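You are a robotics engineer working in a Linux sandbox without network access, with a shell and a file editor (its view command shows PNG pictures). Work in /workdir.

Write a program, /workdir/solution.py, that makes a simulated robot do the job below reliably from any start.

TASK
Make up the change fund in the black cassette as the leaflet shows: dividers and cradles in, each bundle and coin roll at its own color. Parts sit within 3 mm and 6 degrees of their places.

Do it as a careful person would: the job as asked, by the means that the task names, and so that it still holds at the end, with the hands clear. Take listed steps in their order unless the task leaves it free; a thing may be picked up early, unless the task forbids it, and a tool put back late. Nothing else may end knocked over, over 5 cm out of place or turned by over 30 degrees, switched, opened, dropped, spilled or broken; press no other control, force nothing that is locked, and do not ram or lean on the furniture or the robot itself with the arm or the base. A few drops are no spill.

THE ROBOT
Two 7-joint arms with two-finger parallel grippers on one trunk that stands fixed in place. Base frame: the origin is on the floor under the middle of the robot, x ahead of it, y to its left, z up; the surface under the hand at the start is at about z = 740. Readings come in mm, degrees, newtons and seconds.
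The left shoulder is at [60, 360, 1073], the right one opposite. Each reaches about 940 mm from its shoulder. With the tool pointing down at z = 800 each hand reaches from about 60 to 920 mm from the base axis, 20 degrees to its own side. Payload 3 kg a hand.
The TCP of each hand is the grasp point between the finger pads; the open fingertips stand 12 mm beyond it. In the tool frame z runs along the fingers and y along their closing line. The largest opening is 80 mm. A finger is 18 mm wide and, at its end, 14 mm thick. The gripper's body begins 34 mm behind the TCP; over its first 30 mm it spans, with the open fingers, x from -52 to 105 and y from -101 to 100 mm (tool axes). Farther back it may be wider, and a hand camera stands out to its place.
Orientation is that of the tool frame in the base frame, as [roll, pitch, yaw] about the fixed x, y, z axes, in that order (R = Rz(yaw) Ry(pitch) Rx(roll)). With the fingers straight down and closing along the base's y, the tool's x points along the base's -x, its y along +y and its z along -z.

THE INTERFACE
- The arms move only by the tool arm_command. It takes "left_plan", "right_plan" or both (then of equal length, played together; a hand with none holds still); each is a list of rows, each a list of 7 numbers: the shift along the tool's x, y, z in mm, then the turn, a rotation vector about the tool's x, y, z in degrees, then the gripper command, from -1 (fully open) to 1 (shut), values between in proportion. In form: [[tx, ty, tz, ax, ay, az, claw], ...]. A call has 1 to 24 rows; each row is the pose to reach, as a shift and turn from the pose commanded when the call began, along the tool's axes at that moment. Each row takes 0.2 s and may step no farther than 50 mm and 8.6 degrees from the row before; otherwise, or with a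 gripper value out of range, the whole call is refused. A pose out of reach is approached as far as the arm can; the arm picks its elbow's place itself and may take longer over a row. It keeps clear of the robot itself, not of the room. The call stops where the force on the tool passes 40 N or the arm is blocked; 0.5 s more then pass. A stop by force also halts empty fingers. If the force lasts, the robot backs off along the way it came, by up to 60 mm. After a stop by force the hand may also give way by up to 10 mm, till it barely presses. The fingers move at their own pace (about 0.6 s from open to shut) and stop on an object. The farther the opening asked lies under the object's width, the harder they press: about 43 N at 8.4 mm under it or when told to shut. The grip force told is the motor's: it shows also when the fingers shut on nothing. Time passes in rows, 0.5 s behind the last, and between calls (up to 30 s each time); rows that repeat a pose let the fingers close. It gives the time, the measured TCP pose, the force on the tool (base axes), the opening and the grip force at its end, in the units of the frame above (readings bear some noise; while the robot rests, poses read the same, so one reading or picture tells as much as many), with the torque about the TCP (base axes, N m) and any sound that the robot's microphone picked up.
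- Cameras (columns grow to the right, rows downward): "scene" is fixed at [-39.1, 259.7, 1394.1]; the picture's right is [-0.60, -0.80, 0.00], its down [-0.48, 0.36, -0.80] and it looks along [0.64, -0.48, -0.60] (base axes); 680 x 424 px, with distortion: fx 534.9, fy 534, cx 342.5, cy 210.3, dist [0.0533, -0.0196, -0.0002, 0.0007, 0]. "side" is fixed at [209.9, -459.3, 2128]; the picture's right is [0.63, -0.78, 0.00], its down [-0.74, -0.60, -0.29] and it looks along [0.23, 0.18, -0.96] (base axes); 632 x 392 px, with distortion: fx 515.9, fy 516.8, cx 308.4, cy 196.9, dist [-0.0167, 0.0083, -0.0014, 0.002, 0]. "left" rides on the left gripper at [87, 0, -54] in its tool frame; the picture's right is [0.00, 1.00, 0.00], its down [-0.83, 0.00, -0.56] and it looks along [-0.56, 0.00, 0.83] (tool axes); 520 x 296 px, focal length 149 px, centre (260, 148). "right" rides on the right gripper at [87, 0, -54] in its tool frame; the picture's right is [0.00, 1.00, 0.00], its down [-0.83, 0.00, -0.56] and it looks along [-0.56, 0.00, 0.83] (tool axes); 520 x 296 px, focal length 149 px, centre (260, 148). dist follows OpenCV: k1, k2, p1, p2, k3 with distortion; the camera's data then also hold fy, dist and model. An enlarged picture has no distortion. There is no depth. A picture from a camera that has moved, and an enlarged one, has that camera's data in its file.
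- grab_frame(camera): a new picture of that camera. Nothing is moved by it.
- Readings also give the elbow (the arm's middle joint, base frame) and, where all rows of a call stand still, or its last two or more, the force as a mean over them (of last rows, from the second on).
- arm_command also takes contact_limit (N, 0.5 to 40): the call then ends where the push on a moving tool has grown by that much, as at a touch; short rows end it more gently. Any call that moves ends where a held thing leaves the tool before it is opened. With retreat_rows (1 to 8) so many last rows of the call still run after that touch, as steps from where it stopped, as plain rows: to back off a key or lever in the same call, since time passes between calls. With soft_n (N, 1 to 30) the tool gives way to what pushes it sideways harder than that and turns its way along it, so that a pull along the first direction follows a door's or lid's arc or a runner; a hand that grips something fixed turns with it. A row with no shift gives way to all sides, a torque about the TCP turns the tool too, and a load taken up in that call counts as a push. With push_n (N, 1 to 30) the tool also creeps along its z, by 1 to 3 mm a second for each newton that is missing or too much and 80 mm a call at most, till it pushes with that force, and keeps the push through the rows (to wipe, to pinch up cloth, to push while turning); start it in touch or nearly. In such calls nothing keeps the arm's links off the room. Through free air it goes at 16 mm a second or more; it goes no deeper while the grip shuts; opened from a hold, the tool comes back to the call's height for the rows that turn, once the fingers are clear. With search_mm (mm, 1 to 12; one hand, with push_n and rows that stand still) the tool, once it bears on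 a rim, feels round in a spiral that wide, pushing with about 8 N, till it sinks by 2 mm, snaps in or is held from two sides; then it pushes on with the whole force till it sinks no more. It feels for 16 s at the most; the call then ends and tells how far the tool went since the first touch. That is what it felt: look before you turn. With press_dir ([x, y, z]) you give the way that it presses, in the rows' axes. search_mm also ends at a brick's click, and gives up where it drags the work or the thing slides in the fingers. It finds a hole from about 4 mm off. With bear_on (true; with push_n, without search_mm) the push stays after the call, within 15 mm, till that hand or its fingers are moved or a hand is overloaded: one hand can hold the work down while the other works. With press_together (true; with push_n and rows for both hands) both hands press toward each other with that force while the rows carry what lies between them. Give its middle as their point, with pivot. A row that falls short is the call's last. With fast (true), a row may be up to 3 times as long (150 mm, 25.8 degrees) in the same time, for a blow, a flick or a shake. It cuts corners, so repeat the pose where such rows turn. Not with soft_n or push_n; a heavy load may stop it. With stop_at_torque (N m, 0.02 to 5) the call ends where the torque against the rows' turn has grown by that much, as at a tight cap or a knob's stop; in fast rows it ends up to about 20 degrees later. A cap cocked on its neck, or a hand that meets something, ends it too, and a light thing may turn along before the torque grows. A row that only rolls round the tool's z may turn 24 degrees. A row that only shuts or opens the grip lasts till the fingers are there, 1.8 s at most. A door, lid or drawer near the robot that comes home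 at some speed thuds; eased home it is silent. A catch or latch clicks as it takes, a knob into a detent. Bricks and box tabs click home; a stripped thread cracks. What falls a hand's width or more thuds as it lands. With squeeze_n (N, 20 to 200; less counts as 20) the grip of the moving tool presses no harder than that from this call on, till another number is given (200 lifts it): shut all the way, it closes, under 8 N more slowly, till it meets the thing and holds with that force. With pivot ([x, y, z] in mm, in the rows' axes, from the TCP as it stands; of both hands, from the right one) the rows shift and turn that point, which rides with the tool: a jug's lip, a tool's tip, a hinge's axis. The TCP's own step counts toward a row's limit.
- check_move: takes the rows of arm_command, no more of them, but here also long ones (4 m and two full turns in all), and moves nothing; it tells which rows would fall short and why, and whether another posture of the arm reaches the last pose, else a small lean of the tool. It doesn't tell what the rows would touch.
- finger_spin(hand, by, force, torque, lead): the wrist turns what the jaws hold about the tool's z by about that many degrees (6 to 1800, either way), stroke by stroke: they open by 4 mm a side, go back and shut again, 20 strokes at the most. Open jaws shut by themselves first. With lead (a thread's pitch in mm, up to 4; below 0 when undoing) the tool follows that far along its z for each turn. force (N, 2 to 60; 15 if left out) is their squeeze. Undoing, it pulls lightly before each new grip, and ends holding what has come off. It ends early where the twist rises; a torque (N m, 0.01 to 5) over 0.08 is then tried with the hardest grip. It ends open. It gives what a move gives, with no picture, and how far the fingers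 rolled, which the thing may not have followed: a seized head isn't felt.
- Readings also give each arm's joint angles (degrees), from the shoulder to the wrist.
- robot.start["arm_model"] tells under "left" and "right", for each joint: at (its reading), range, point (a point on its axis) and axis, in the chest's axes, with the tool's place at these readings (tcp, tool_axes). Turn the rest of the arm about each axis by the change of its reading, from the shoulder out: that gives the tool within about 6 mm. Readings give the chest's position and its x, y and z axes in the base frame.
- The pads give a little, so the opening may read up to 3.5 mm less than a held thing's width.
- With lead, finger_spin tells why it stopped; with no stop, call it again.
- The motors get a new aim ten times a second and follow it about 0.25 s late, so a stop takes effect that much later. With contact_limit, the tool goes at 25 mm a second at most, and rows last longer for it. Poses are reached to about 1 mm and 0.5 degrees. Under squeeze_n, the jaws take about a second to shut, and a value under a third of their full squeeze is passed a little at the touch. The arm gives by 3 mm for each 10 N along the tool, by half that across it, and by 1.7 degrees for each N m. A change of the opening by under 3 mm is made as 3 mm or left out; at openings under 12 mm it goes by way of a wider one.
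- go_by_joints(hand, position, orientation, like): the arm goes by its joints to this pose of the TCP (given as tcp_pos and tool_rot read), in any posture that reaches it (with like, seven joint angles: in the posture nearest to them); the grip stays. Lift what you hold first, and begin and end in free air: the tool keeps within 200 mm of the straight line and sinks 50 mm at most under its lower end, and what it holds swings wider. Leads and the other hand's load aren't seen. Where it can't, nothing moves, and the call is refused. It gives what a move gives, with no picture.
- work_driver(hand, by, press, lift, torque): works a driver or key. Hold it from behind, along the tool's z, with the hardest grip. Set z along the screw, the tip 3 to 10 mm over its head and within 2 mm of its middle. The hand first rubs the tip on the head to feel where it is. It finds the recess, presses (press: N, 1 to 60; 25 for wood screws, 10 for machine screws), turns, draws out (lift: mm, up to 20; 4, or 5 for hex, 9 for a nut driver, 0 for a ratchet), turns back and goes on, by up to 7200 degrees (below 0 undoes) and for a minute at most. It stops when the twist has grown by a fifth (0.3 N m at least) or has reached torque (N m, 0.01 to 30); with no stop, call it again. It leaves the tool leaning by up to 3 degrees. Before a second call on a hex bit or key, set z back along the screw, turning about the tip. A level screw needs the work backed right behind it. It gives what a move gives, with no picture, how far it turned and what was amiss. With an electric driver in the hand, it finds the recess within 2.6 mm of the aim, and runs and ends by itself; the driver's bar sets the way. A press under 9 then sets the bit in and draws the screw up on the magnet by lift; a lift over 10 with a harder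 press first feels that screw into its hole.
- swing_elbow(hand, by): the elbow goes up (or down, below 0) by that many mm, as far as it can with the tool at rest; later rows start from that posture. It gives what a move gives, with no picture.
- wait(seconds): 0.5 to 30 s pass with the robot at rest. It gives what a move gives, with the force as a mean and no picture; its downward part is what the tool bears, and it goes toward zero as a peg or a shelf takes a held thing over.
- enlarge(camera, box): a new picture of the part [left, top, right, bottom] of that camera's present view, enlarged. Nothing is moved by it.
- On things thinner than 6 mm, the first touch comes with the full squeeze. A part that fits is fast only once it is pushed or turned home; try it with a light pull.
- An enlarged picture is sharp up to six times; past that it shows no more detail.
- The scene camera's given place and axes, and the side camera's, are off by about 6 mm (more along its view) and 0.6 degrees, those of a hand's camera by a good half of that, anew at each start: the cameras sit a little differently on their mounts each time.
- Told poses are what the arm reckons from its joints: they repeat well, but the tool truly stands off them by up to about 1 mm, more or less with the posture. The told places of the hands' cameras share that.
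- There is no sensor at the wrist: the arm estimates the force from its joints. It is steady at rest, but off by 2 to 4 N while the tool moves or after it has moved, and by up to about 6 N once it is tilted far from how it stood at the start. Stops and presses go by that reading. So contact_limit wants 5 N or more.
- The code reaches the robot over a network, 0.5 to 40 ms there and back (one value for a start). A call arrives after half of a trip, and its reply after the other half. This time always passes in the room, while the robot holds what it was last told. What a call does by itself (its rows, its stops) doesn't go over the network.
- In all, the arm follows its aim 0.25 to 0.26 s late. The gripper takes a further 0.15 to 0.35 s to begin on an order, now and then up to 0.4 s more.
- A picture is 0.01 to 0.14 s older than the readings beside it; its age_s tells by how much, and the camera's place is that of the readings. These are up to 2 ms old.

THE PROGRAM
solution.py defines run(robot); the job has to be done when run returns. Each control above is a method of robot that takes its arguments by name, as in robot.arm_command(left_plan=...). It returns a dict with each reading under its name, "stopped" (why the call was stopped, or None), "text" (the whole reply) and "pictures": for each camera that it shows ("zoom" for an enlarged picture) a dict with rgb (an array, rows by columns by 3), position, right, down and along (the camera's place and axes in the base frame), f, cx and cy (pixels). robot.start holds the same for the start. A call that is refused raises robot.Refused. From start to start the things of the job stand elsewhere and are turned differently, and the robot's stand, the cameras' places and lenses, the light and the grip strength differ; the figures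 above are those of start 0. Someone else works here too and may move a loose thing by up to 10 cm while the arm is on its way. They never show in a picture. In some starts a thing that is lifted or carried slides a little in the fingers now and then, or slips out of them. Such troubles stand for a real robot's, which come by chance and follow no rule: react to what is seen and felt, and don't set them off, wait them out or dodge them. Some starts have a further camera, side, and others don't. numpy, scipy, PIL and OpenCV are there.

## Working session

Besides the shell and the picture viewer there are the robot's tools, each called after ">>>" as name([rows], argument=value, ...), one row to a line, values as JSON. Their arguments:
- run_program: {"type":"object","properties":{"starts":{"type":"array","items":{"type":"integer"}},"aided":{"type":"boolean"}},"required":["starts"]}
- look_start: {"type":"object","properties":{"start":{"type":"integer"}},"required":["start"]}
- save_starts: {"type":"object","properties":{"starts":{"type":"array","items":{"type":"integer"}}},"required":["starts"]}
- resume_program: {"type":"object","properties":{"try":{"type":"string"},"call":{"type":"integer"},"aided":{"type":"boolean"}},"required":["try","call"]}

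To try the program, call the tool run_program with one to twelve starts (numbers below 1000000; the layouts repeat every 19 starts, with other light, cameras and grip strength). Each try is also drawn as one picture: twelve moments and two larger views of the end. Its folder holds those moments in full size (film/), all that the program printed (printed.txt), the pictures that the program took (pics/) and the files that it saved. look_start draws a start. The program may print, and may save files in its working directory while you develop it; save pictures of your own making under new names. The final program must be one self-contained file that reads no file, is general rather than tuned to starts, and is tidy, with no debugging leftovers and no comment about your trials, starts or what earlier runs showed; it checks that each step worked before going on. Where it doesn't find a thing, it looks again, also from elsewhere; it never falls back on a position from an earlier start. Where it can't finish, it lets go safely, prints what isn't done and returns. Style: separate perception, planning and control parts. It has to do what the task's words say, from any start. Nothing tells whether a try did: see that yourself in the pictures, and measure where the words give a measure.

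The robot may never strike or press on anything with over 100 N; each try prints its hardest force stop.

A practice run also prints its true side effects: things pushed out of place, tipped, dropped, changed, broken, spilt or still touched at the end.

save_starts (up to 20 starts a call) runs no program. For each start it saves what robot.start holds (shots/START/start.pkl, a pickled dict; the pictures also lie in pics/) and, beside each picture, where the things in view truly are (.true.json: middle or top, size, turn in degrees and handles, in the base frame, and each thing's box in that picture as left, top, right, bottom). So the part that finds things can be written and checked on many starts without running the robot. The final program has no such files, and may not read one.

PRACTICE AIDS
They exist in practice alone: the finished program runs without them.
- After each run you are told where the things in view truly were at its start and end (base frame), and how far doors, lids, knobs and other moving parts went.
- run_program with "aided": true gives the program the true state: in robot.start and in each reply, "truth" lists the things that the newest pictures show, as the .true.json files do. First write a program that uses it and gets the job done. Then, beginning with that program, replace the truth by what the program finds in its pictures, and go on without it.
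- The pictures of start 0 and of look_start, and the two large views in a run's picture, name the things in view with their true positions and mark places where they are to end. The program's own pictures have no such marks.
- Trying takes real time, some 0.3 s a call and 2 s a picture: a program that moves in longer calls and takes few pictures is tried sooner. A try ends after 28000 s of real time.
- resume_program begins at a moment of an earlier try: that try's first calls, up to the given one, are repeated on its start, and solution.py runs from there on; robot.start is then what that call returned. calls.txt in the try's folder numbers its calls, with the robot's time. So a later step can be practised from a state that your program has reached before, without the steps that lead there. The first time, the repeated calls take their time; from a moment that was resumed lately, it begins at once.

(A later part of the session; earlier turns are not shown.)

```bash
cd /workdir && cat src/4_planning.py
```

```text
# ======================================================================================
# Planning
# ======================================================================================

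POINTING_DOWN = pose(turn=180 * Y)
MAX_OPENING = 80.0
TRAVEL_ROOM = 22.0
STRAY = 100.0      # how far a loose part may have been moved since it was seen
AMPLE = 4.0        # more room than this around the fingers is no better
BRUSH = 1.0        # by how much they may lack room, if there is no better way
MAX_TILT = 36.0    # of a hand that takes something up
DETOUR = 8.0       # what speaks against setting a part down on its way, counted like mm of room that are lacking
HANDOVER_GAP, WITHDRAWAL = 20.0, 110.0
MEETING_POINT = np.array([480.0, 0.0, TABLE_Z + 190])


# ---- Reach ---------------------------------------------------------------------------

class Kinematics:
    """The chain of an arm's joints, as the robot tells it."""
    READY = np.array([0.0, 10.0, 0.0, 120.0, 0.0, 50.0, 0.0])
    PLACING = [0, 1, 3, 4, 5]  # the joints that place the tool's axis while the elbow stays up
    MARGIN, LEAST_BEND = 10.0, 48.0

    def __init__(self, model, chest):
        self.axes, self.points = np.array(model["axis"]) @ chest[:3, :3].T, transform(chest, model["point"])
        self.angles = np.array(model["at"])
        self.tool = chest @ pose_from_axes(model["tcp"], np.array(model["tool_axes"]).T)
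        self.low, self.high = np.array(model["range"]).T + [[self.MARGIN], [-self.MARGIN]]
        self.low[3] = self.LEAST_BEND
        self.shoulder = self.points[0]
        self.wrist_sense = np.sign(self.axes[6] @ self.tool[:3, 2])

    def forward(self, joints):
        """The tool's pose at these angles, with each joint's axis and a point on it."""
        motion, axes, points = np.eye(4), [], []
        for axis, point, angle in zip(self.axes, self.points, joints - self.angles):
            axes.append(motion[:3, :3] @ axis)
            points.append(transform(motion, point))
            motion = motion @ pose(point, axis * angle) @ pose(-point)
        return motion @ self.tool, np.array(axes), np.array(points)

    def posture(self, hand):
        """The angles that come nearest to the pose, and whether they reach it well within their ranges."""
        joints, marks = self.READY.copy(), np.array([0 * Z, -200 * Z])
        for _ in range(25):
            tool, axes, points = self.forward(joints)
            reached = transform(tool, marks)
            miss = (transform(hand, marks) - reached).ravel()
            if np.abs(miss).max() < 1:
                break
            slopes = np.radians(np.cross(axes[:, None], reached - points[:, None])).reshape(7, 6)[self.PLACING]
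            step = np.linalg.solve(slopes @ slopes.T + 0.03 * np.eye(5), slopes @ miss)
            joints[self.PLACING] += step * min(1.0, 30 / np.abs(step).max())
            joints = np.clip(joints, self.low, self.high)
        middle = (self.low[6] + self.high[6]) / 2
        joints[6] = middle + wrapped(self.wrist_sense * heading(tool[:3, :3].T @ hand[:3, 0]) - middle)
        return joints, np.abs(miss).max() < 1 and self.low[6] < joints[6] < self.high[6]

    def strain(self, *hands):
        """How far the wrist is twisted in these poses; inf if one of them is out of reach."""
        postures = (self.posture(hand) for hand in hands)
        return max(abs(joints[6]) + max(abs(joints[4]) - 80, 0) + 3 * max(25 - joints[5], 0) if reached else np.inf
                   for joints, reached in postures)

    def reaches(self, *hands):
        return self.strain(*hands) < np.inf


def hand_pose(position, yaw=0.0, lean=0.0):
    """The fingers down, the camera on the robot's side at yaw 0; a lean points the fingers ahead."""
    return pose(position, Z * yaw) @ pose(turn=-lean * Y) @ POINTING_DOWN


def backed_off(hand, distance):
    return hand @ pose(-Z * distance)


def tilt(hand):
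    return np.degrees(np.arccos(np.clip(-hand[2, 2], -1, 1)))


def is_alike(hand, other):
    """Whether the fingers come to nearly the same place in these two poses."""
    return np.linalg.norm((hand - other)[:3, 3] * (1, 1, 3)) < 10 and abs(hand[:3, 1] @ other[:3, 1]) > 0.99


def camera_station(arm, eye, yaw=0.0, lean=0.0):
    """The pose of the hand that brings its camera to this place, or as near as the arm reaches."""
    hand = hand_pose((0, 0, 0), yaw, lean)
    hand = shifted(hand, np.asarray(eye) - transform(hand, arm.mount[:3, 3]))
    inward = (arm.kinematics.shoulder + 450 * X - hand[:3, 3]) * (1, 1, 0)
    steps = [shifted(hand, inward * share) for share in np.linspace(0, 1, 30)]
    return next((step for step in steps if arm.kinematics.reaches(step)), steps[-1])


def sweep(arm, start, end, step, turn_step):
    """Poses on the straight line to end, easing in and out, spinning the way round that the wrist can."""
    swing = rotation_vector(aligning(start[:3, 2], end[:3, 2])[:3, :3])
    shift = end[:3, 3] - start[:3, 3]
    spin = offset(nudged(start, np.append(shift, swing)), end)[5]
    wrist = (arm.kinematics.posture(end)[0] - arm.kinematics.posture(start)[0])[6] * arm.kinematics.wrist_sense
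    spin += 360 * round((wrist - spin) / 360)
    rows = np.ceil(1.3 * max(np.linalg.norm(shift) / step, (np.linalg.norm(swing) + abs(spin)) / turn_step, 0.1))
    shares = np.arange(1, rows + 1) / rows
    shares -= 0.3 * np.sin(2 * np.pi * shares) / (2 * np.pi)
    return [nudged(start, np.append(shift, swing) * share) @ pose(turn=Z * spin * share) for share in shares]


# ---- Travel --------------------------------------------------------------------------

class Airspace:
    """Where an arm, with what it holds, may travel."""

    def __init__(self, scene, arm, opening=None):
        self.arm = arm
        self.things = scene.things(without=arm.load)
        self.loose = [part for part in scene.loose_parts() if part is not arm.load]
        unseen = [part.shape.size[2] for part in scene.parts if part.frame is None]
        self.floor = TABLE_Z + HOLDER_FLOOR + max(unseen, default=0)  # a part that is not found may stand anywhere
        self.bulk = hand_points(max(arm.opening, arm.asked_opening) if opening is None else opening)
        if arm.load is not None:
            self.bulk = np.vstack([self.bulk, transform(inverse(arm.grip), arm.load.shape.surface)])

    def is_free(self, hand):
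        points = transform(hand, self.bulk)
        for part in self.loose:
            near = np.linalg.norm(points[:, :2] - part.position[:2], axis=1) < part.shape.size[0] / 2 + STRAY
            if (points[near, 2] < part.corners[:, 2].max() + TRAVEL_ROOM).any():
                return False
        return min(points[:, 2].min() - self.floor, clearance(points, self.things)) >= TRAVEL_ROOM

    def over(self, hand):
        """The lowest free pose at or over this one."""
        heights = (raised(hand, height) for height in range(0, 250, 5))
        return next((higher for higher in heights if self.is_free(higher)), raised(hand, 250))

    def route(self, goal):
        """Corners of the way to the goal: up, across as low as is free, and down."""
        ends = self.over(self.arm.aim), self.over(goal)
        lowest = min(end[2, 3] for end in ends)
        for level in np.arange(lowest, max(lowest + 1, TABLE_Z + 380), 10):
            first, second = (at_height(end, max(level, end[2, 3])) for end in ends)
            if all(self.is_free(hand) for hand in sweep(self.arm, first, second, 25, 12)):
                break
        return [first, second, goal]


# ---- Grasps --------------------------------------------------------------------------

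@dataclass
class Handling:
    """How a kind of part is taken and put in."""
    side: str          # the arm that is asked first
    depth: float       # how far the fingertips reach below its top, if it is that thick
    offsets: dict      # where along it the fingers may take it, with what speaks against each place
    entry: float       # how deep it sinks into its seat
    play: float        # how far off it may be as it enters


LONG_OFFSETS = {0: 0, 20: 2, 45: 5, 64: 8}  # a long part that is held off its middle sags
HANDLING = {"divider": Handling("left", 13.0, LONG_OFFSETS, 34.0, 0.6),
            "bundle": Handling("left", 16.0, LONG_OFFSETS, 44.0, 0.7),
            "cradle": Handling("right", 14.0, {27: 0, 35: 1}, 10.0, 0.8),
            "roll": Handling("right", 25.0, {0: 0, 4: 0.5, 22: 7}, 11.5, 0.7)}

# The turns that bring each side of a part up; there are two ways to close the fingers on an end.
SIDES_UP = [pose(turn=X * angle) for angle in (0, 90, -90, 180)]
SIDES_UP += [pose(turn=Z * spin) @ pose(turn=Y * angle) for spin in (0, 90) for angle in (90, -90)]


@dataclass(eq=False)
class Grasp:
    grip: np.ndarray     # the hand's pose in the part once it holds it
    taking: np.ndarray   # the same before the fingers shut, which may right a leaning part
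    width: float         # between the shut fingers
    span: float          # that the open fingers must clear
    depth: float
    cost: float


@cache
def grasps_of(shape):
    """All ways to take a part, each with what speaks against it."""
    handling, grasps = HANDLING[shape.kind], []
    for side in SIDES_UP[:1] if shape.kind == "roll" else SIDES_UP:
        length, width, height = np.abs(side[:3, :3]) @ shape.size
        offsets = {sense * x: cost for x, cost in handling.offsets.items() for sense in (1, -1) if x < length / 2 - 9}
        offsets = offsets or {0: 0}
        if side is not SIDES_UP[0]:  # an end is best, as it leaves the other hand room to take over
            offsets = {x: 0.03 * (max(offsets) - abs(x)) for x in offsets}
        skews = (0,) if shape.kind == "roll" else (0, 10, -10) if width > height else (0, 10, -10, 20, -20, 30, -30)
        for x, lean, skew, spared in itertools.product(offsets, np.arange(-35, 36, 7), skews, (0, 4)):
            sine, cosine = abs(np.sin(np.radians(skew))), np.cos(np.radians(skew))
            span = width * cosine + 2 * height * sine
            depth = min(handling.depth, height - 2) - spared
            tips = height * cosine - width / 2 * sine - depth
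            level = tips + FINGERTIP * np.cos(np.radians(lean)) + 9 * abs(np.sin(np.radians(lean)))
            cost = 0.1 * abs(lean) + offsets[x] + 0.2 * abs(skew) + 0.6 * spared
            for yaw in (0, 180) if span < MAX_OPENING - 5 else ():
                hand = pose(turn=Z * yaw) @ hand_pose((x, 0, level), 0, lean)
                grip, taking = (inverse(side) @ pose(-Z * height / 2, X * turn) @ hand for turn in (0, skew))
                grasps.append(Grasp(grip, taking, width, span, height - tips, cost))
    return grasps


def is_from_above(grip):
    """Whether the hand holds the part by its sides from its top, as it must to put it in."""
    return abs(grip[1, 1]) > 0.9 and grip[2, 2] < -0.7


def is_plain(grasp):
    return is_from_above(grasp.grip) and grasp.span == grasp.width and grasp.cost < 3


def best_opening(hand, span, things):
    """The opening that leaves the fingers most room on both sides, and that room."""
    gaps = [gap for gap in (8, 6, 4.5, 3, 2, 1.5) if span + 2 * gap <= MAX_OPENING]
    rooms = [min(gap, clearance(transform(hand, finger_points(span + 2 * gap)), things) + 0.5) for gap in gaps]
    best = np.argmax(np.array(rooms) + 0.01 * np.array(gaps))
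    return span + 2 * gaps[best], rooms[best]


def cheapest(options, costs):
    """The option that costs least, or None if all cost inf; costs(option) is drawn on only as far as needed."""
    queue = [(0.0, i, option, costs(option)) for i, option in enumerate(options)]
    while queue:
        total, i, option, items = heapq.heappop(queue)
        cost = next(items, None)
        if cost is None:
            return option
        if cost < np.inf:
            heapq.heappush(queue, (total + cost, i, option, items))
    return None


def tightness(room):
    return max(AMPLE - room, 0) ** 2 / AMPLE if room >= -BRUSH else np.inf


def body_room(hand, things):
    return clearance(transform(hand, HAND_BODY_POINTS), things) / 3


def plan_put(scene, arm, part, grip, last_turn=None):
    """How awkward it is for the arm to put the part in with this grip, and which way round; inf and None if it can't."""
    things, options = scene.things(without=part), [(np.inf, None)]
    for turn in (0, 180):
        hand = scene.place_of(part, turn) @ grip
        room = min(clearance(transform(hand, finger_points(part.shape.size[1])), things) + 0.5, body_room(hand, things))
        strain = arm.kinematics.strain(hand, raised(hand, 90))
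        options.append((tightness(room) + 0.02 * strain + 3 * (last_turn not in (None, turn)), turn))
    return min(options, key=lambda option: option[0])


@dataclass
class Pick:
    arm: object
    grasp: Grasp
    opening: float


def plan_pick(scene, arms, part, frame):
    """The best way for one of the arms to take the part from this pose and get it on; None if there is none."""
    things = scene.things(without=part)

    @cache
    def opening_for(grasp):
        return best_opening(frame @ grasp.taking, grasp.span, things)

    @cache
    def detour_for(arm):
        plain = filter(is_plain, grasps_of(part.shape))
        return DETOUR * all(plan_put(scene, arm, part, grasp.grip)[1] is None for grasp in plain)

    def costs(option):
        grasp, (arm, other) = option
        hand, direct = frame @ grasp.taking, is_from_above(grasp.grip)
        yield grasp.cost + 3 * (arm.side != HANDLING[part.shape.kind].side)
        yield 5 * sum(is_alike(hand, miss) for miss in part.misses)
        if not direct:
            camera_away = arm.sign * grasp.grip[:3, 0] @ np.cross(Z, grasp.grip[:3, 2]) > 0  # as the hands will meet
            yield 8 + 4 * camera_away + detour_for(other)
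        yield tightness(opening_for(grasp)[1])
        yield 0.02 * arm.kinematics.strain(hand, raised(hand, 70))
        yield tightness(body_room(hand, things))
        if direct:
            yield min(plan_put(scene, arm, part, grasp.grip)[0], 2 * DETOUR)
        elif plan_handover(scene, arm, other, part, grasp.grip) is None:
            yield np.inf

    def suits(grasp):
        """A skewed grasp is only for righting a part that leans; it would jam one that stands in a slot."""
        limit = MAX_TILT if grasp.span == grasp.width else min(tilt(frame @ grasp.grip) - 5, MAX_TILT)
        return tilt(frame @ grasp.taking) < limit

    best = cheapest(itertools.product(filter(suits, grasps_of(part.shape)), (arms, arms[::-1])), costs)
    return best and Pick(best[1][0], best[0], opening_for(best[0])[0])


# ---- Turning a part by way of the other hand -----------------------------------------

@dataclass
class Handover:
    frame: np.ndarray   # of the part as the hands meet
    grasp: Grasp        # of the hand that takes over


def hands_apart(shape, giving, taking):
    """The distance between two hands that have these grips on a part, their fingers a little open."""
    first, second = (np.abs(grip[:3, 1]) @ shape.size + HANDOVER_GAP for grip in (giving, taking))
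    points = transform(inverse(giving) @ taking, hand_points(round(second))[::2])
    return box_distance(points, np.vstack([HAND_BODY, finger_boxes(first)])).min()


def meeting(giver, taker, giving, taking):
    """A pose of the part that both hands reach from their own sides, as upright as may be; or None."""
    facing = aligning(giving[:3, 2] - taking[:3, 2], Y * taker.sign)
    steepest = angle_between(giving[:3, 2], taking[:3, 2]) / 2 + 20

    def costs(frame):
        hands = {giver: frame @ giving, taker: frame @ taking}
        leaning = max(tilt(hand) for hand in hands.values())
        yield leaning if leaning < steepest else np.inf
        for arm, hand in hands.items():
            yield 0 if transform(hand, HAND_BODY_POINTS)[:, 2].min() > TABLE_Z + 100 else np.inf
            yield 0.1 * arm.kinematics.strain(hand, backed_off(hand, WITHDRAWAL))

    return cheapest((pose(MEETING_POINT, Z * swing) @ pose(turn=X * roll) @ pose(turn=Y * spin) @ facing
                     for swing, roll, spin in grid((0, 25, -25), (0, 15, -15), range(0, 360, 30))), costs)


def plan_handover(scene, giver, taker, part, grip):
    """Where the other hand can take the part over from above; None if it cannot."""
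    @cache
    def frame_for(grasp):
        return meeting(giver, taker, grip, grasp.grip)

    def costs(grasp):
        yield grasp.cost
        yield 0 if hands_apart(part.shape, grip, grasp.grip) > 10 else np.inf
        yield min(plan_put(scene, taker, part, grasp.grip)[0], DETOUR)
        yield np.inf if frame_for(grasp) is None else 0.01 * taker.kinematics.strain(frame_for(grasp) @ grasp.grip)

    best = cheapest(filter(is_plain, grasps_of(part.shape)), costs)
    return best and Handover(frame_for(best), best)


# ---- Setting down and pushing --------------------------------------------------------

def plan_set_down(scene, arm, part):
    """A pose of the hand that stands its load on a free spot of the table before the robot; or None."""
    things = scene.things(without=part)
    bulk = np.vstack([hand_points(MAX_OPENING), transform(inverse(arm.grip), part.shape.surface)])
    held = hand_pose((0, 0, 0)) @ inverse(arm.grip)
    up = max((sense * held[:3, axis] for axis in range(3) for sense in (1, -1)), key=lambda axis: axis[2])
    resting = aligning(up, Z) @ hand_pose((0, 0, 0))
    height = TABLE_Z - transform(resting @ inverse(arm.grip), part.shape.corners)[:, 2].min()
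    spots = grid(range(430, 700, 30), range(-480, 481, 30))
    spots = spots[np.argsort(np.linalg.norm(spots - (MEETING_POINT[0], 0.5 * scene.cassette.position[1]), axis=1))]
    for (x, y), yaw in itertools.product(spots, (0, -60 * arm.sign)):
        hand = pose((x, y, height), Z * yaw) @ resting
        if distance_to(transform(hand, bulk), things, 25) >= 25 and arm.kinematics.reaches(hand, raised(hand, 90)):
            return hand
    return None


@dataclass
class Push:
    arm: object
    start: np.ndarray
    end: np.ndarray


def plan_push(scene, arms, part):
    """A push with shut fingers that gets the part away from what hems it in; None if there is no room for one."""
    things, points, pushes = scene.things(without=part), transform(part.frame, part.shape.surface), []
    for turn, distance in grid((0, 180, 90, -90), (32, 50, 80, 110)):
        angle = heading(part.frame[:3, 0]) + turn
        way = pose(turn=Z * angle)[:3, 0]
        in_slot = min(clearance(points, things), 0) if turn % 180 == 0 else 0
        jam = in_slot - min(clearance(points + way * distance * share, things) for share in (0.3, 0.6, 1))
        if jam > 5:
            continue
        beside = np.abs((points - part.position) @ np.cross(Z, way)) < 9
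        rear = points[beside][(points[beside] @ way).argmin()]
        contact = part.position + way * ((rear - part.position) @ way)
        face = points[beside & (np.abs((points - rear) @ way) < 9)]
        contact[2] = max(face[:, 2].min() + 2.5, face[:, 2].max() - 14) + FINGERTIP
        for arm, yaw in itertools.product(arms, (0, 180, 90, -90)):
            start = hand_pose(contact - way * (15 if yaw % 180 == 0 else 21), angle + yaw)
            end = shifted(start, way * (distance + 6))
            path = (transform(between(start, end, share), hand_points(0)) for share in np.linspace(0, 1, 10))
            if min(clearance(bulk, things) for bulk in path) > 0.5 and arm.kinematics.reaches(start, end):
                pick = plan_pick(scene, arms, part, shifted(part.frame, way * distance))
                cost = (20 if pick is None else pick.grasp.cost) + max(jam, 0) + 0.04 * distance
                pushes.append((cost, Push(arm, start, end)))
                break
    return min(pushes, key=lambda entry: entry[0], default=(0, None))[1]
```

```bash
cd /workdir && cat src/5_control.py src/6_job.py
```

```text
# ======================================================================================
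# Control
# ======================================================================================

MAX_ROWS = 24
PAD_GIVE = 4.5


class Setback(Exception):
    """A step did not work; the part has to be tried afresh."""


class Missing(Setback):
    """The part cannot be had at all."""


class Arm:
    """One arm with its gripper and camera."""

    def __init__(self, robot, side):
        self.robot, self.side = robot, side
        self.camera = Camera()
        self.sign = 1 if side == "left" else -1
        chest = pose_from_axes(robot.start["chest position"], np.array(robot.start["chest axes"]).T)
        self.kinematics = Kinematics(robot.start["arm_model"][side], chest)
        self.load, self.grip, self.grip_width = None, None, 0.0
        self.read(robot.start)
        self.aim = self.tool
        self.asked_opening = self.opening
        self.lens = robot.start["pictures"][side]
        self.mount = inverse(self.tool) @ self.view_of(self.lens).told

    def order(self, control, **arguments):
        try:
            reply = getattr(self.robot, control)(**arguments)
        except self.robot.Refused as refusal:
            raise Setback(f"the robot refused an order ({refusal})") from None
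        log.reply(reply)  #dbg
        return reply

    def read(self, reply):
        turn = Rotation.from_euler("xyz", reply[f"{self.side}_tool_rot"], degrees=True)
        self.tool = pose(reply[f"{self.side}_tcp_pos"], turn.as_rotvec(degrees=True))
        self.opening = reply[f"{self.side}_opening"]
        self.joints = np.array(reply[f"{self.side}_joint angles"])
        self.force = np.array(reply[f"{self.side}_wrist_force"])  #dbg
        self.hold(self.grip)

    def hold(self, grip):
        """Takes note of the hand's pose in its load, and so of where that is."""
        self.grip = grip
        if self.load is not None:
            self.load.frame = self.tool @ inverse(grip)

    def check_load(self):
        if self.load is not None and self.opening < self.grip_width - 3:
            log("DROP", self.load, self.load.position)  #dbg
            self.load = None
            self.set_opening(self.grip_width)
            raise Setback("it slipped out of the fingers")

    # ---- Moving ----

    def follow(self, poses, **options):
        """Goes through the poses, one to a row; gives the reason if the arm was stopped."""
        claw = float(np.clip(1 - 2 * self.asked_opening / MAX_OPENING, -1, 1))
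        for first in range(0, len(poses), MAX_ROWS):
            batch = poses[first:first + MAX_ROWS]
            rows = [[*map(float, offset(self.aim, target)), claw] for target in batch]
            reply = self.order("arm_command", **{f"{self.side}_plan": rows}, **options)
            self.read(reply)
            miss = offset(batch[-1], self.tool)
            astray = max(np.linalg.norm(miss[:3]), 2 * np.linalg.norm(miss[3:]))
            stopped = reply["stopped"] or ("it fell short" if astray > 15 else None)
            drift = 0.0 if options else 0.2 if astray < 4 else 1.0  # in touch, the arm gives; in the open, it does not
            self.aim = self.tool if stopped else between(batch[-1], self.tool, drift)
            if astray > 4 and not stopped: log("    astray", miss, "F", self.force)  #dbg
            if stopped: log("    stop:", stopped[:150], "miss", miss, "F", self.force, "op", self.opening)  #dbg
            self.check_load()
            if stopped:
                return stopped
        return None

    def move(self, *corners, step=45.0, **options):
        """Goes straight from corner to corner, by at most step mm a row."""
        poses = [self.aim]
        for corner in corners:
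            if np.abs(offset(poses[-1], corner)).max() > 0.02:
                poses += sweep(self, poses[-1], corner, step, 8.3)
        return self.follow(poses[1:], **options)

    def settle(self, target, lever, tolerance):
        """Corrects the pose till points a lever's length along the tool's x lie within the tolerance."""
        for _ in range(6):
            miss = departure(self.tool, target)
            ends = transform(self.tool, [X * lever, -X * lever]) - transform(target, [X * lever, -X * lever])
            log("    settle", miss, np.abs(ends[:, :2]).max().round(2))  #dbg
            if np.abs(ends[:, :2]).max() < tolerance and np.abs(miss[3:]).max() < 0.7:
                break
            self.follow([nudged(self.aim, -0.5 * miss)])
        self.aim = shifted(target, Z * miss[2])

    def advance(self, target, force, step):
        """Goes gently to the target or till it meets the force; tells how far short of it the hand has stopped."""
        way = target[:3, 3] - self.aim[:3, 3]
        count = max(1, int(np.ceil(np.linalg.norm(way) / step)))
        self.follow([shifted(self.aim, way * (i + 1) / count) for i in range(count)], contact_limit=force)
        return (target - self.tool)[:3, 3] @ unit(way)

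    @property
    def is_contorted(self):
        """Whether the upper arm has rolled so far that the shoulder may soon be at the end of its range."""
        return abs(self.joints[2]) > 60

    def unwind(self):
        """Takes the posture with the elbow up; the hand needs free air all round for it."""
        log("unwind", self.side, self.joints)  #dbg
        orientation = Rotation.from_matrix(self.aim[:3, :3]).as_euler("xyz", degrees=True)
        self.read(self.order("go_by_joints", hand=self.side, position=self.aim[:3, 3].tolist(),
                             orientation=orientation.tolist(), like=self.kinematics.posture(self.aim)[0].tolist()))
        self.aim = self.tool

    def rest(self):
        self.read(self.order("wait", seconds=0.5))
        self.check_load()

    # ---- Gripping ----

    def set_opening(self, opening):
        self.asked_opening = opening
        self.follow([self.aim])
        log("    opening", opening, self.opening, self.force)  #dbg

    def take(self, part, frame, width):
        """Shuts the fingers, which should hold the part in this pose; tells whether they have met it."""
        self.set_opening(0.0)
        if not width - PAD_GIVE < self.opening < width + 2:
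            return False
        self.load, self.grip_width = part, self.opening
        self.hold(squared(inverse(frame) @ self.tool))
        return True

    def let_go(self, opening):
        self.load = None
        self.follow([at_height(self.aim, self.tool[2, 3])])
        self.set_opening(opening)

    # ---- Looking ----

    def view_of(self, picture):
        log.pictures += 1  #dbg
        return View(picture, self.camera, self.tool, self.opening)

    def look(self, points=None, margin=0.0):
        """A picture, enlarged to these points and so many mm around them if any are given."""
        self.rest()
        if points is None:
            return self.view_of(self.order("grab_frame", camera=self.side)["pictures"][self.side])
        size = np.array(self.lens["rgb"].shape[1::-1], float)
        placed = transform(inverse(self.tool @ self.mount @ self.camera.mount_error), points)
        pixels = [self.lens["cx"], self.lens["cy"]] + self.lens["f"] * placed[:, :2] / np.maximum(placed[:, 2:], 1)
        border = 6 + self.lens["f"] * margin / np.maximum(placed[:, 2:], 1)
        low, high = np.clip((pixels - border).min(0), 0, size), np.clip((pixels + border).max(0), 0, size)
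        half = size / 2 * np.clip(((high - low) / size).max(), 0.2, 1)
        middle = np.clip((low + high) / 2, half, size - half)
        window = [float(edge) for edge in (*(middle - half), *(middle + half))]
        return self.view_of(self.order("enlarge", camera=self.side, box=window)["pictures"]["zoom"])


# ======================================================================================
# The job
# ======================================================================================

# Where the left hand's camera goes, with the hand's yaw and lean; the right hand's are mirrored.
FIRST_STATIONS = (((480, 0, 1080), -20, -8), ((480, 260, 1080), 0, -8), ((450, 520, 1080), 10, -8))
# The same, counted from the cassette.
CALIBRATION_STATIONS = (((-140, 20, 250), 0, 8), ((-70, 140, 200), -55, 0),
                        ((-40, 20, 230), -15, -22), ((-120, -30, 190), 20, 0))
SURVEY_STATIONS = (((-110, 290, 330), 0, -10), ((-20, 240, 260), -15, -5), ((-200, 430, 300), 10, -12),
                   ((-250, 120, 280), -10, -15), ((60, 440, 280), 0, -5), ((-100, 20, 300), -20, -10))
# Where a part is offered to its seat, try after try: mm along it and across it.
OFFERS = ((0, 0), (0, 0), (0, 0.7), (0, -0.7), (1.5, 0), (-1.5, 0), (0, 1.5), (0, -1.5), (3, 0), (-3, 0))
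ATTEMPTS = 10


class Job:
    def __init__(self, robot):
        self.scene = Scene()
        self.arms = {side: Arm(robot, side) for side in ("left", "right")}

    # ---- Getting about ----

    def rise(self, arm):
        if arm.move(Airspace(self.scene, arm).over(arm.aim), step=20):
            raise Setback(f"the {arm.side} arm was stopped as it rose")

    def travel(self, arm, goal, opening=None):
        self.rise(arm)
        arm.asked_opening = arm.asked_opening if opening is None else opening
        if arm.move(*Airspace(self.scene, arm).route(goal)):
            raise Setback(f"the {arm.side} arm was stopped on its way")

    def hover(self, arm, hand, opening=None):
        self.travel(arm, Airspace(self.scene, arm, opening).over(hand), opening)

    def park(self, arm):
        rest = hand_pose((430, 540 * arm.sign, TABLE_Z + 260))
        if np.linalg.norm(offset(arm.tool, rest)) > 5:
            self.travel(arm, rest)
        if arm.is_contorted and arm.load is None:
            with contextlib.suppress(Setback):
                arm.unwind()

    def other(self, arm):
        return next(other for other in self.arms.values() if other is not arm)

    def call_up(self, side):
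        """The arm of this side, in a fit posture and with the other one out of its way."""
        arm = self.arms[side]
        log("    posture", side, arm.joints.round())  #dbg
        self.park(self.other(arm))
        if arm.is_contorted and arm.load is None:
            self.park(arm)
        return arm

    def look(self, arm, eye, yaw, lean, points=None):
        with contextlib.suppress(Setback):  # a picture is of use from wherever the hand has got to
            self.hover(self.call_up(arm.side), camera_station(arm, eye, yaw, lean), MAX_OPENING)
        view = arm.look(points)
        if arm.camera.table_color is None:
            arm.camera.table_color = measure_table_color(view)
        return view

    def look_from(self, arm, station, origin=np.zeros(3), points=None):
        (x, y, z), yaw, lean = station
        return self.look(arm, origin + (x, y * arm.sign, z), yaw * arm.sign, lean, points)

    def look_around(self, middle, areas=None):
        """Views of a place from three sides, enlarged to each of these sets of points or to its surroundings."""
        arm = self.arms["left" if middle[1] > -40 else "right"]
        spot, ahead = np.append(middle[:2], TABLE_Z + 30), heading(middle - arm.kinematics.shoulder)
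        areas = areas or [spot + grid((-110, 110), (-110, 110), (0,))]
        eyes = {yaw: transform(pose(spot, Z * yaw), (-95, 0, 195)) for yaw in ahead + np.array([-65, 0, 65])}
        return [self.look(arm, eye, yaw, -8, area) for yaw, eye in eyes.items() for area in areas]

    # ---- Getting to know the table ----

    def find_cassette(self):
        """Tells which arm has found it."""
        for station, side in itertools.product(FIRST_STATIONS, self.arms):
            frame = self.scene.locate_cassette(self.look_from(self.arms[side], station))
            if frame is not None:
                self.scene.move_cassette(frame)
                return side
        raise Setback("the cassette was not found")

    def calibrate(self, arm):
        """Learns on the cassette how the arm's camera sits, and reads the cassette's colors."""
        scene, cassette, views, seen_at = self.scene, self.scene.cassette, [], []
        for station in 2 * CALIBRATION_STATIONS:
            view = self.look_from(arm, station, cassette.position, cassette.corners if views else None)
            frame = scene.locate_cassette(view, cassette.frame)
            if frame is not None:
                views.append(view)
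                seen_at.append(frame)
                scene.move_cassette(level(frame))
            if len(views) == len(CALIBRATION_STATIONS):
                break
        if len(views) < 2:
            raise Setback(f"the {arm.side} hand's camera did not make out the cassette")
        scene.settle_cassette(calibrate(views, cassette.shape, seen_at))
        log("calibrated", departure(scene.cassette.frame, np.eye(4)), offset(np.eye(4), arm.camera.mount_error))  #dbg
        if not scene.parts:
            scene.read_plan(views)
        if scene.leaflet.frame is None:
            scene.find_leaflet([views[0], self.look_from(arm, SURVEY_STATIONS[0], cassette.position)])

    def survey(self, arm, parts, enough):
        """Looks from one station after another till all these parts are found this well."""
        scene, quality = self.scene, dict.fromkeys(parts, 0.0)
        for station in SURVEY_STATIONS:
            unsure = [part for part in parts if quality[part] < enough]
            if not unsure:
                break
            view = self.look_from(arm, station, scene.cassette.position)
            for part in sorted(unsure, key=lambda part: -part.shape.size[2]):
                fit = scene.search(part, view)
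                if is_found(fit) and fit.quality > quality[part]:
                    part.frame, quality[part] = fit.frame, fit.quality
                    if part.lost_at is None:
                        scene.infer_rack()

    def get_to_know(self):
        first = self.arms[self.find_cassette()]
        second = self.other(first)
        for arm in (first, second):
            self.calibrate(arm)
        if not self.scene.parts:
            raise Setback("the colors of the cassette could not be read")
        for arm in (second, first):
            own = [part for part in self.scene.parts if HANDLING[part.shape.kind].side == arm.side]
            self.survey(arm, own, FOUND)

    def examine(self, part):
        """Checks a find, if there is one, from close by; a divider is looked at end by end."""
        if part.frame is not None:
            areas = [part.corners]
            if part.shape.kind == "divider":
                areas = [(part.corners + 2 * transform(part.frame, X * x)) / 3 for x in (-75, 75)]
            self.scene.examine(part, self.look_around(part.position, areas))

    def locate(self, part):
        """Looks for a part where it was last, then over the whole table, then closely all around."""
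        usual = self.arms[HANDLING[part.shape.kind].side]
        last = self.scene.cassette.position + 250 * usual.sign * Y if part.lost_at is None else part.lost_at

        def look_at(spot):
            self.scene.review(self.look_around(spot), spot, part)

        def look_over_table(arm):
            self.survey(arm, [part], SURE)

        spots = np.array([transform(pose(last, Z * angle), 220 * X) for angle in range(0, 360, 60)])
        searches = [(look_at, last), (look_over_table, usual), (look_over_table, self.other(usual))]
        for search, where in searches + [(look_at, spot) for spot in spots[on_table(spots)]]:
            search(where)
            self.examine(part)
            if part.frame is not None:
                return
        raise Missing("it was not found")

    # ---- Taking up ----

    def close_in(self, arm, part, grasp):
        """Slides the open fingers over the part and shuts them."""
        target, opening = part.frame @ grasp.taking, arm.asked_opening
        standoff = backed_off(target, 1.15 * grasp.depth + 4)
        stopped = arm.move(standoff)
        if not stopped:
            arm.settle(standoff, 10, 0.9)
        if stopped or arm.advance(target, 8, 4) > 3.5 or not arm.take(part, target @ inverse(grasp.grip), grasp.width):
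            part.misses.append(target)
            arm.set_opening(opening)
            arm.move(backed_off(arm.aim, 50))
            raise Setback("the fingers missed it")

    def lift_off(self, arm, opening):
        """Raises the load gently, and puts it back if it is caught in something."""
        start = arm.aim
        if arm.advance(raised(start, 20), 9, 5) > 5:
            arm.load.misses.append(start)
            arm.advance(start, 15, 5)
            arm.let_go(opening)
            raise Setback("it is caught")

    def pick(self, part):
        """Takes the part after a last look from close by; gives the arm that holds it, or None if it is hemmed in."""
        for _ in range(4):
            pick = plan_pick(self.scene, list(self.arms.values()), part, part.frame)
            if pick is None:
                return None
            log(" pick", pick.arm.side, pick.grasp.grip[:3, 3], pick.grasp.grip[:3, 2], "cost", pick.grasp.cost, "opening", pick.opening)  #dbg
            arm, expected = self.call_up(pick.arm.side), part.frame
            above = backed_off(expected @ pick.grasp.taking, pick.grasp.depth)
            central = shifted(above, (part.position - (expected @ pick.grasp.taking)[:3, 3]) * (1, 1, 0))
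            aside = np.linalg.norm(central - above) > 40 and arm.kinematics.reaches(raised(central, 50))
            self.hover(arm, central if aside else above, pick.opening)
            if not self.scene.track(part, [arm.look(part.corners, 15)]):
                break
            if separation(part.shape, part.frame, expected) < 6:
                if aside:
                    self.hover(arm, above)
                self.close_in(arm, part, pick.grasp)
                self.lift_off(arm, pick.opening)
                return arm
        raise Setback("it is not where it was seen")

    def push_free(self, part):
        """Pushes the part away from what hems it in; tells whether there is room for that."""
        push = plan_push(self.scene, list(self.arms.values()), part)
        if push is not None:
            log(" push", push.start[:3, 3], push.end[:3, 3])  #dbg
            part.misses.clear()
            arm = self.call_up(push.arm.side)
            self.hover(arm, push.start, 0.0)
            if arm.advance(push.start, 8, 5) < 4:
                arm.advance(push.end, 15, 4)
                arm.move(shifted(arm.aim, 8 * unit((push.start - push.end)[:3, 3])))
                part.frame = shifted(part.frame, (arm.tool - push.start)[:3, 3])
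        return push is not None

    def look_at_load(self, arm):
        view = arm.look(arm.load.corners, 8)
        grip = self.scene.track_in_hand(arm.load, view, arm.grip)
        if grip is not None:
            arm.hold(grip)

    def hand_over(self, giver):
        """Passes a part that is held by the wrong faces to the other hand, which takes it from above."""
        part, taker = giver.load, self.other(giver)
        self.rise(giver)
        self.look_at_load(giver)
        plan = plan_handover(self.scene, giver, taker, part, giver.grip)
        if plan is None:
            raise Setback("the other hand cannot take it over")
        log(" handover", departure(plan.frame, np.eye(4)), plan.grasp.grip[:3, 3], plan.grasp.grip[:3, 2])  #dbg
        self.travel(giver, plan.frame @ giver.grip)
        self.look_at_load(giver)
        self.travel(taker, backed_off(part.frame @ plan.grasp.grip, WITHDRAWAL), plan.grasp.width + HANDOVER_GAP)
        giver.rest()
        self.close_in(taker, part, plan.grasp)
        giver.let_go(min(giver.grip_width + HANDOVER_GAP, MAX_OPENING))
        giver.move(backed_off(giver.aim, WITHDRAWAL))
        return self.call_up(taker.side)

    # ---- Putting down ----

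    def put(self, arm):
        """Lowers the load into its place till it meets the bottom, and lets go."""
        scene, part, turn = self.scene, arm.load, None
        handling, width = HANDLING[part.shape.kind], part.shape.size[1]
        for along, across in OFFERS:
            turn = plan_put(scene, arm, part, arm.grip, turn)[1]
            if turn is None:
                raise Setback("it cannot be put in as it is held")
            self.hover(arm, scene.place_of(part, turn) @ arm.grip)
            scene.track_cassette([arm.look()])
            self.look_at_load(arm)
            if plan_put(scene, arm, part, arm.grip, turn)[1] != turn:
                continue
            target = scene.place_of(part, turn) @ pose((along, across, 0)) @ arm.grip
            approach = raised(target, handling.entry + 3)
            if arm.move(at_height(target, arm.aim[2, 3]), approach, step=20):
                continue
            arm.settle(approach, part.shape.size[0] / 2, handling.play)
            short = arm.advance(raised(target, -3), 10, 2.5) - 3
            log("  sunk", departure(arm.tool, target))  #dbg
            if short < 1 + 0.25 * handling.entry:
                arm.let_go(min(best_opening(arm.tool, width, scene.things(without=part))[0], width + 6))
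                return
        raise Setback("it did not go in")

    def carry_aside(self, arm):
        """Brings the load over a free spot of the table, if there is one and the way to it is open."""
        hand = plan_set_down(self.scene, arm, arm.load)
        log(" set down", hand if hand is None else hand[:3, 3])  #dbg
        for _ in range(3):
            with contextlib.suppress(Setback):
                if hand is not None and arm.load is not None:
                    self.hover(self.call_up(arm.side), hand)
                return

    def free_hands(self):
        """Stands what a hand holds on a free spot of the table, else on what is under it, and lets go."""
        for arm in self.arms.values():
            if arm.load is not None:
                self.carry_aside(arm)
            if arm.load is not None:
                with contextlib.suppress(Setback):
                    arm.advance(at_height(arm.aim, TABLE_Z), 8, 2.5)
                    arm.let_go(min(arm.grip_width + 16, MAX_OPENING))

    # ---- One part after another ----

    def inspect(self, arm, part):
        self.rise(arm)
        self.scene.track_cassette([arm.look()])
        if not self.scene.confirm(part, [arm.look(part.corners, 8)]):
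            raise Setback("it does not seem to sit right")
        log(" result", part, self.scene.misplacement(part, part.frame))  #dbg

    def attempt(self, part):
        """One try at a part; tells whether it now sits in its place."""
        looked_for = part.frame is None
        if looked_for:
            self.locate(part)
        if self.scene.is_in_place(part, part.frame):
            return True
        if len(part.misses) >= 3 and self.push_free(part):
            return False
        arm = self.pick(part)
        if arm is None:
            if looked_for and not self.push_free(part):
                raise Missing("there is no room to take it")
            return False
        if not is_from_above(arm.grip):
            arm = self.hand_over(arm)
        self.put(arm)
        self.inspect(arm, part)
        return True

    def install(self, part):
        log("==", part)  #dbg
        for _ in range(ATTEMPTS):
            try:
                part.seated = self.attempt(part)
            except Setback as setback:
                log("SETBACK", setback)  #dbg
                print(f"The {part}: {setback}.")
                self.free_hands()
                if isinstance(setback, Missing):
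                    return
            if part.seated:
                return
            if part.frame is not None:
                part.lose()

    def is_due(self, part):
        """Whether the part is still out and what it rests on or between is in."""
        kind, color = {"roll": ("cradle", part.shape.color), "bundle": ("divider", None)}.get(part.shape.kind, (0, 0))
        needed = [other for other in self.scene.parts if (other.shape.kind, other.shape.color) == (kind, color)]
        return not part.seated and all(other.seated for other in needed)

    def install_all(self):
        for _, group in itertools.groupby(self.scene.parts, lambda part: part.shape.kind):
            for part in 2 * list(group):  # one that was hemmed in may be free once the others are in
                if self.is_due(part):
                    self.install(part)

    def check_over(self):
        """Looks whether the rolls and the bundles have stayed in their places, and so what holds them."""
        views = self.look_around(self.scene.cassette.position)
        self.scene.track_cassette(views)
        for part in self.scene.parts:
            if part.seated and part.shape.kind in ("roll", "bundle"):
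                if not self.scene.confirm(part, views):
                    log("RECHECK", part, self.scene.misplacement(part, part.frame))  #dbg
                    part.lose()
                else: log("FINAL", part, self.scene.misplacement(part, part.frame))  #dbg

    def work(self):
        self.get_to_know()
        self.install_all()
        self.check_over()
        self.install_all()

    def finish(self):
        """Leaves the hands empty and clear of the work, and tells how it stands."""
        self.free_hands()
        for arm in self.arms.values():
            with contextlib.suppress(Setback):
                self.park(arm)
        left_out = [str(part) for part in self.scene.parts if not part.seated] if self.scene.parts else ["everything"]
        print(f"Not done: {', '.join(left_out)}." if left_out else "The change fund is made up.")


def run(robot):
    job = Job(robot)
    try:
        job.work()
    except Setback as setback:
        print(f"Stopped: {setback}.")
    finally:
        job.finish()
```

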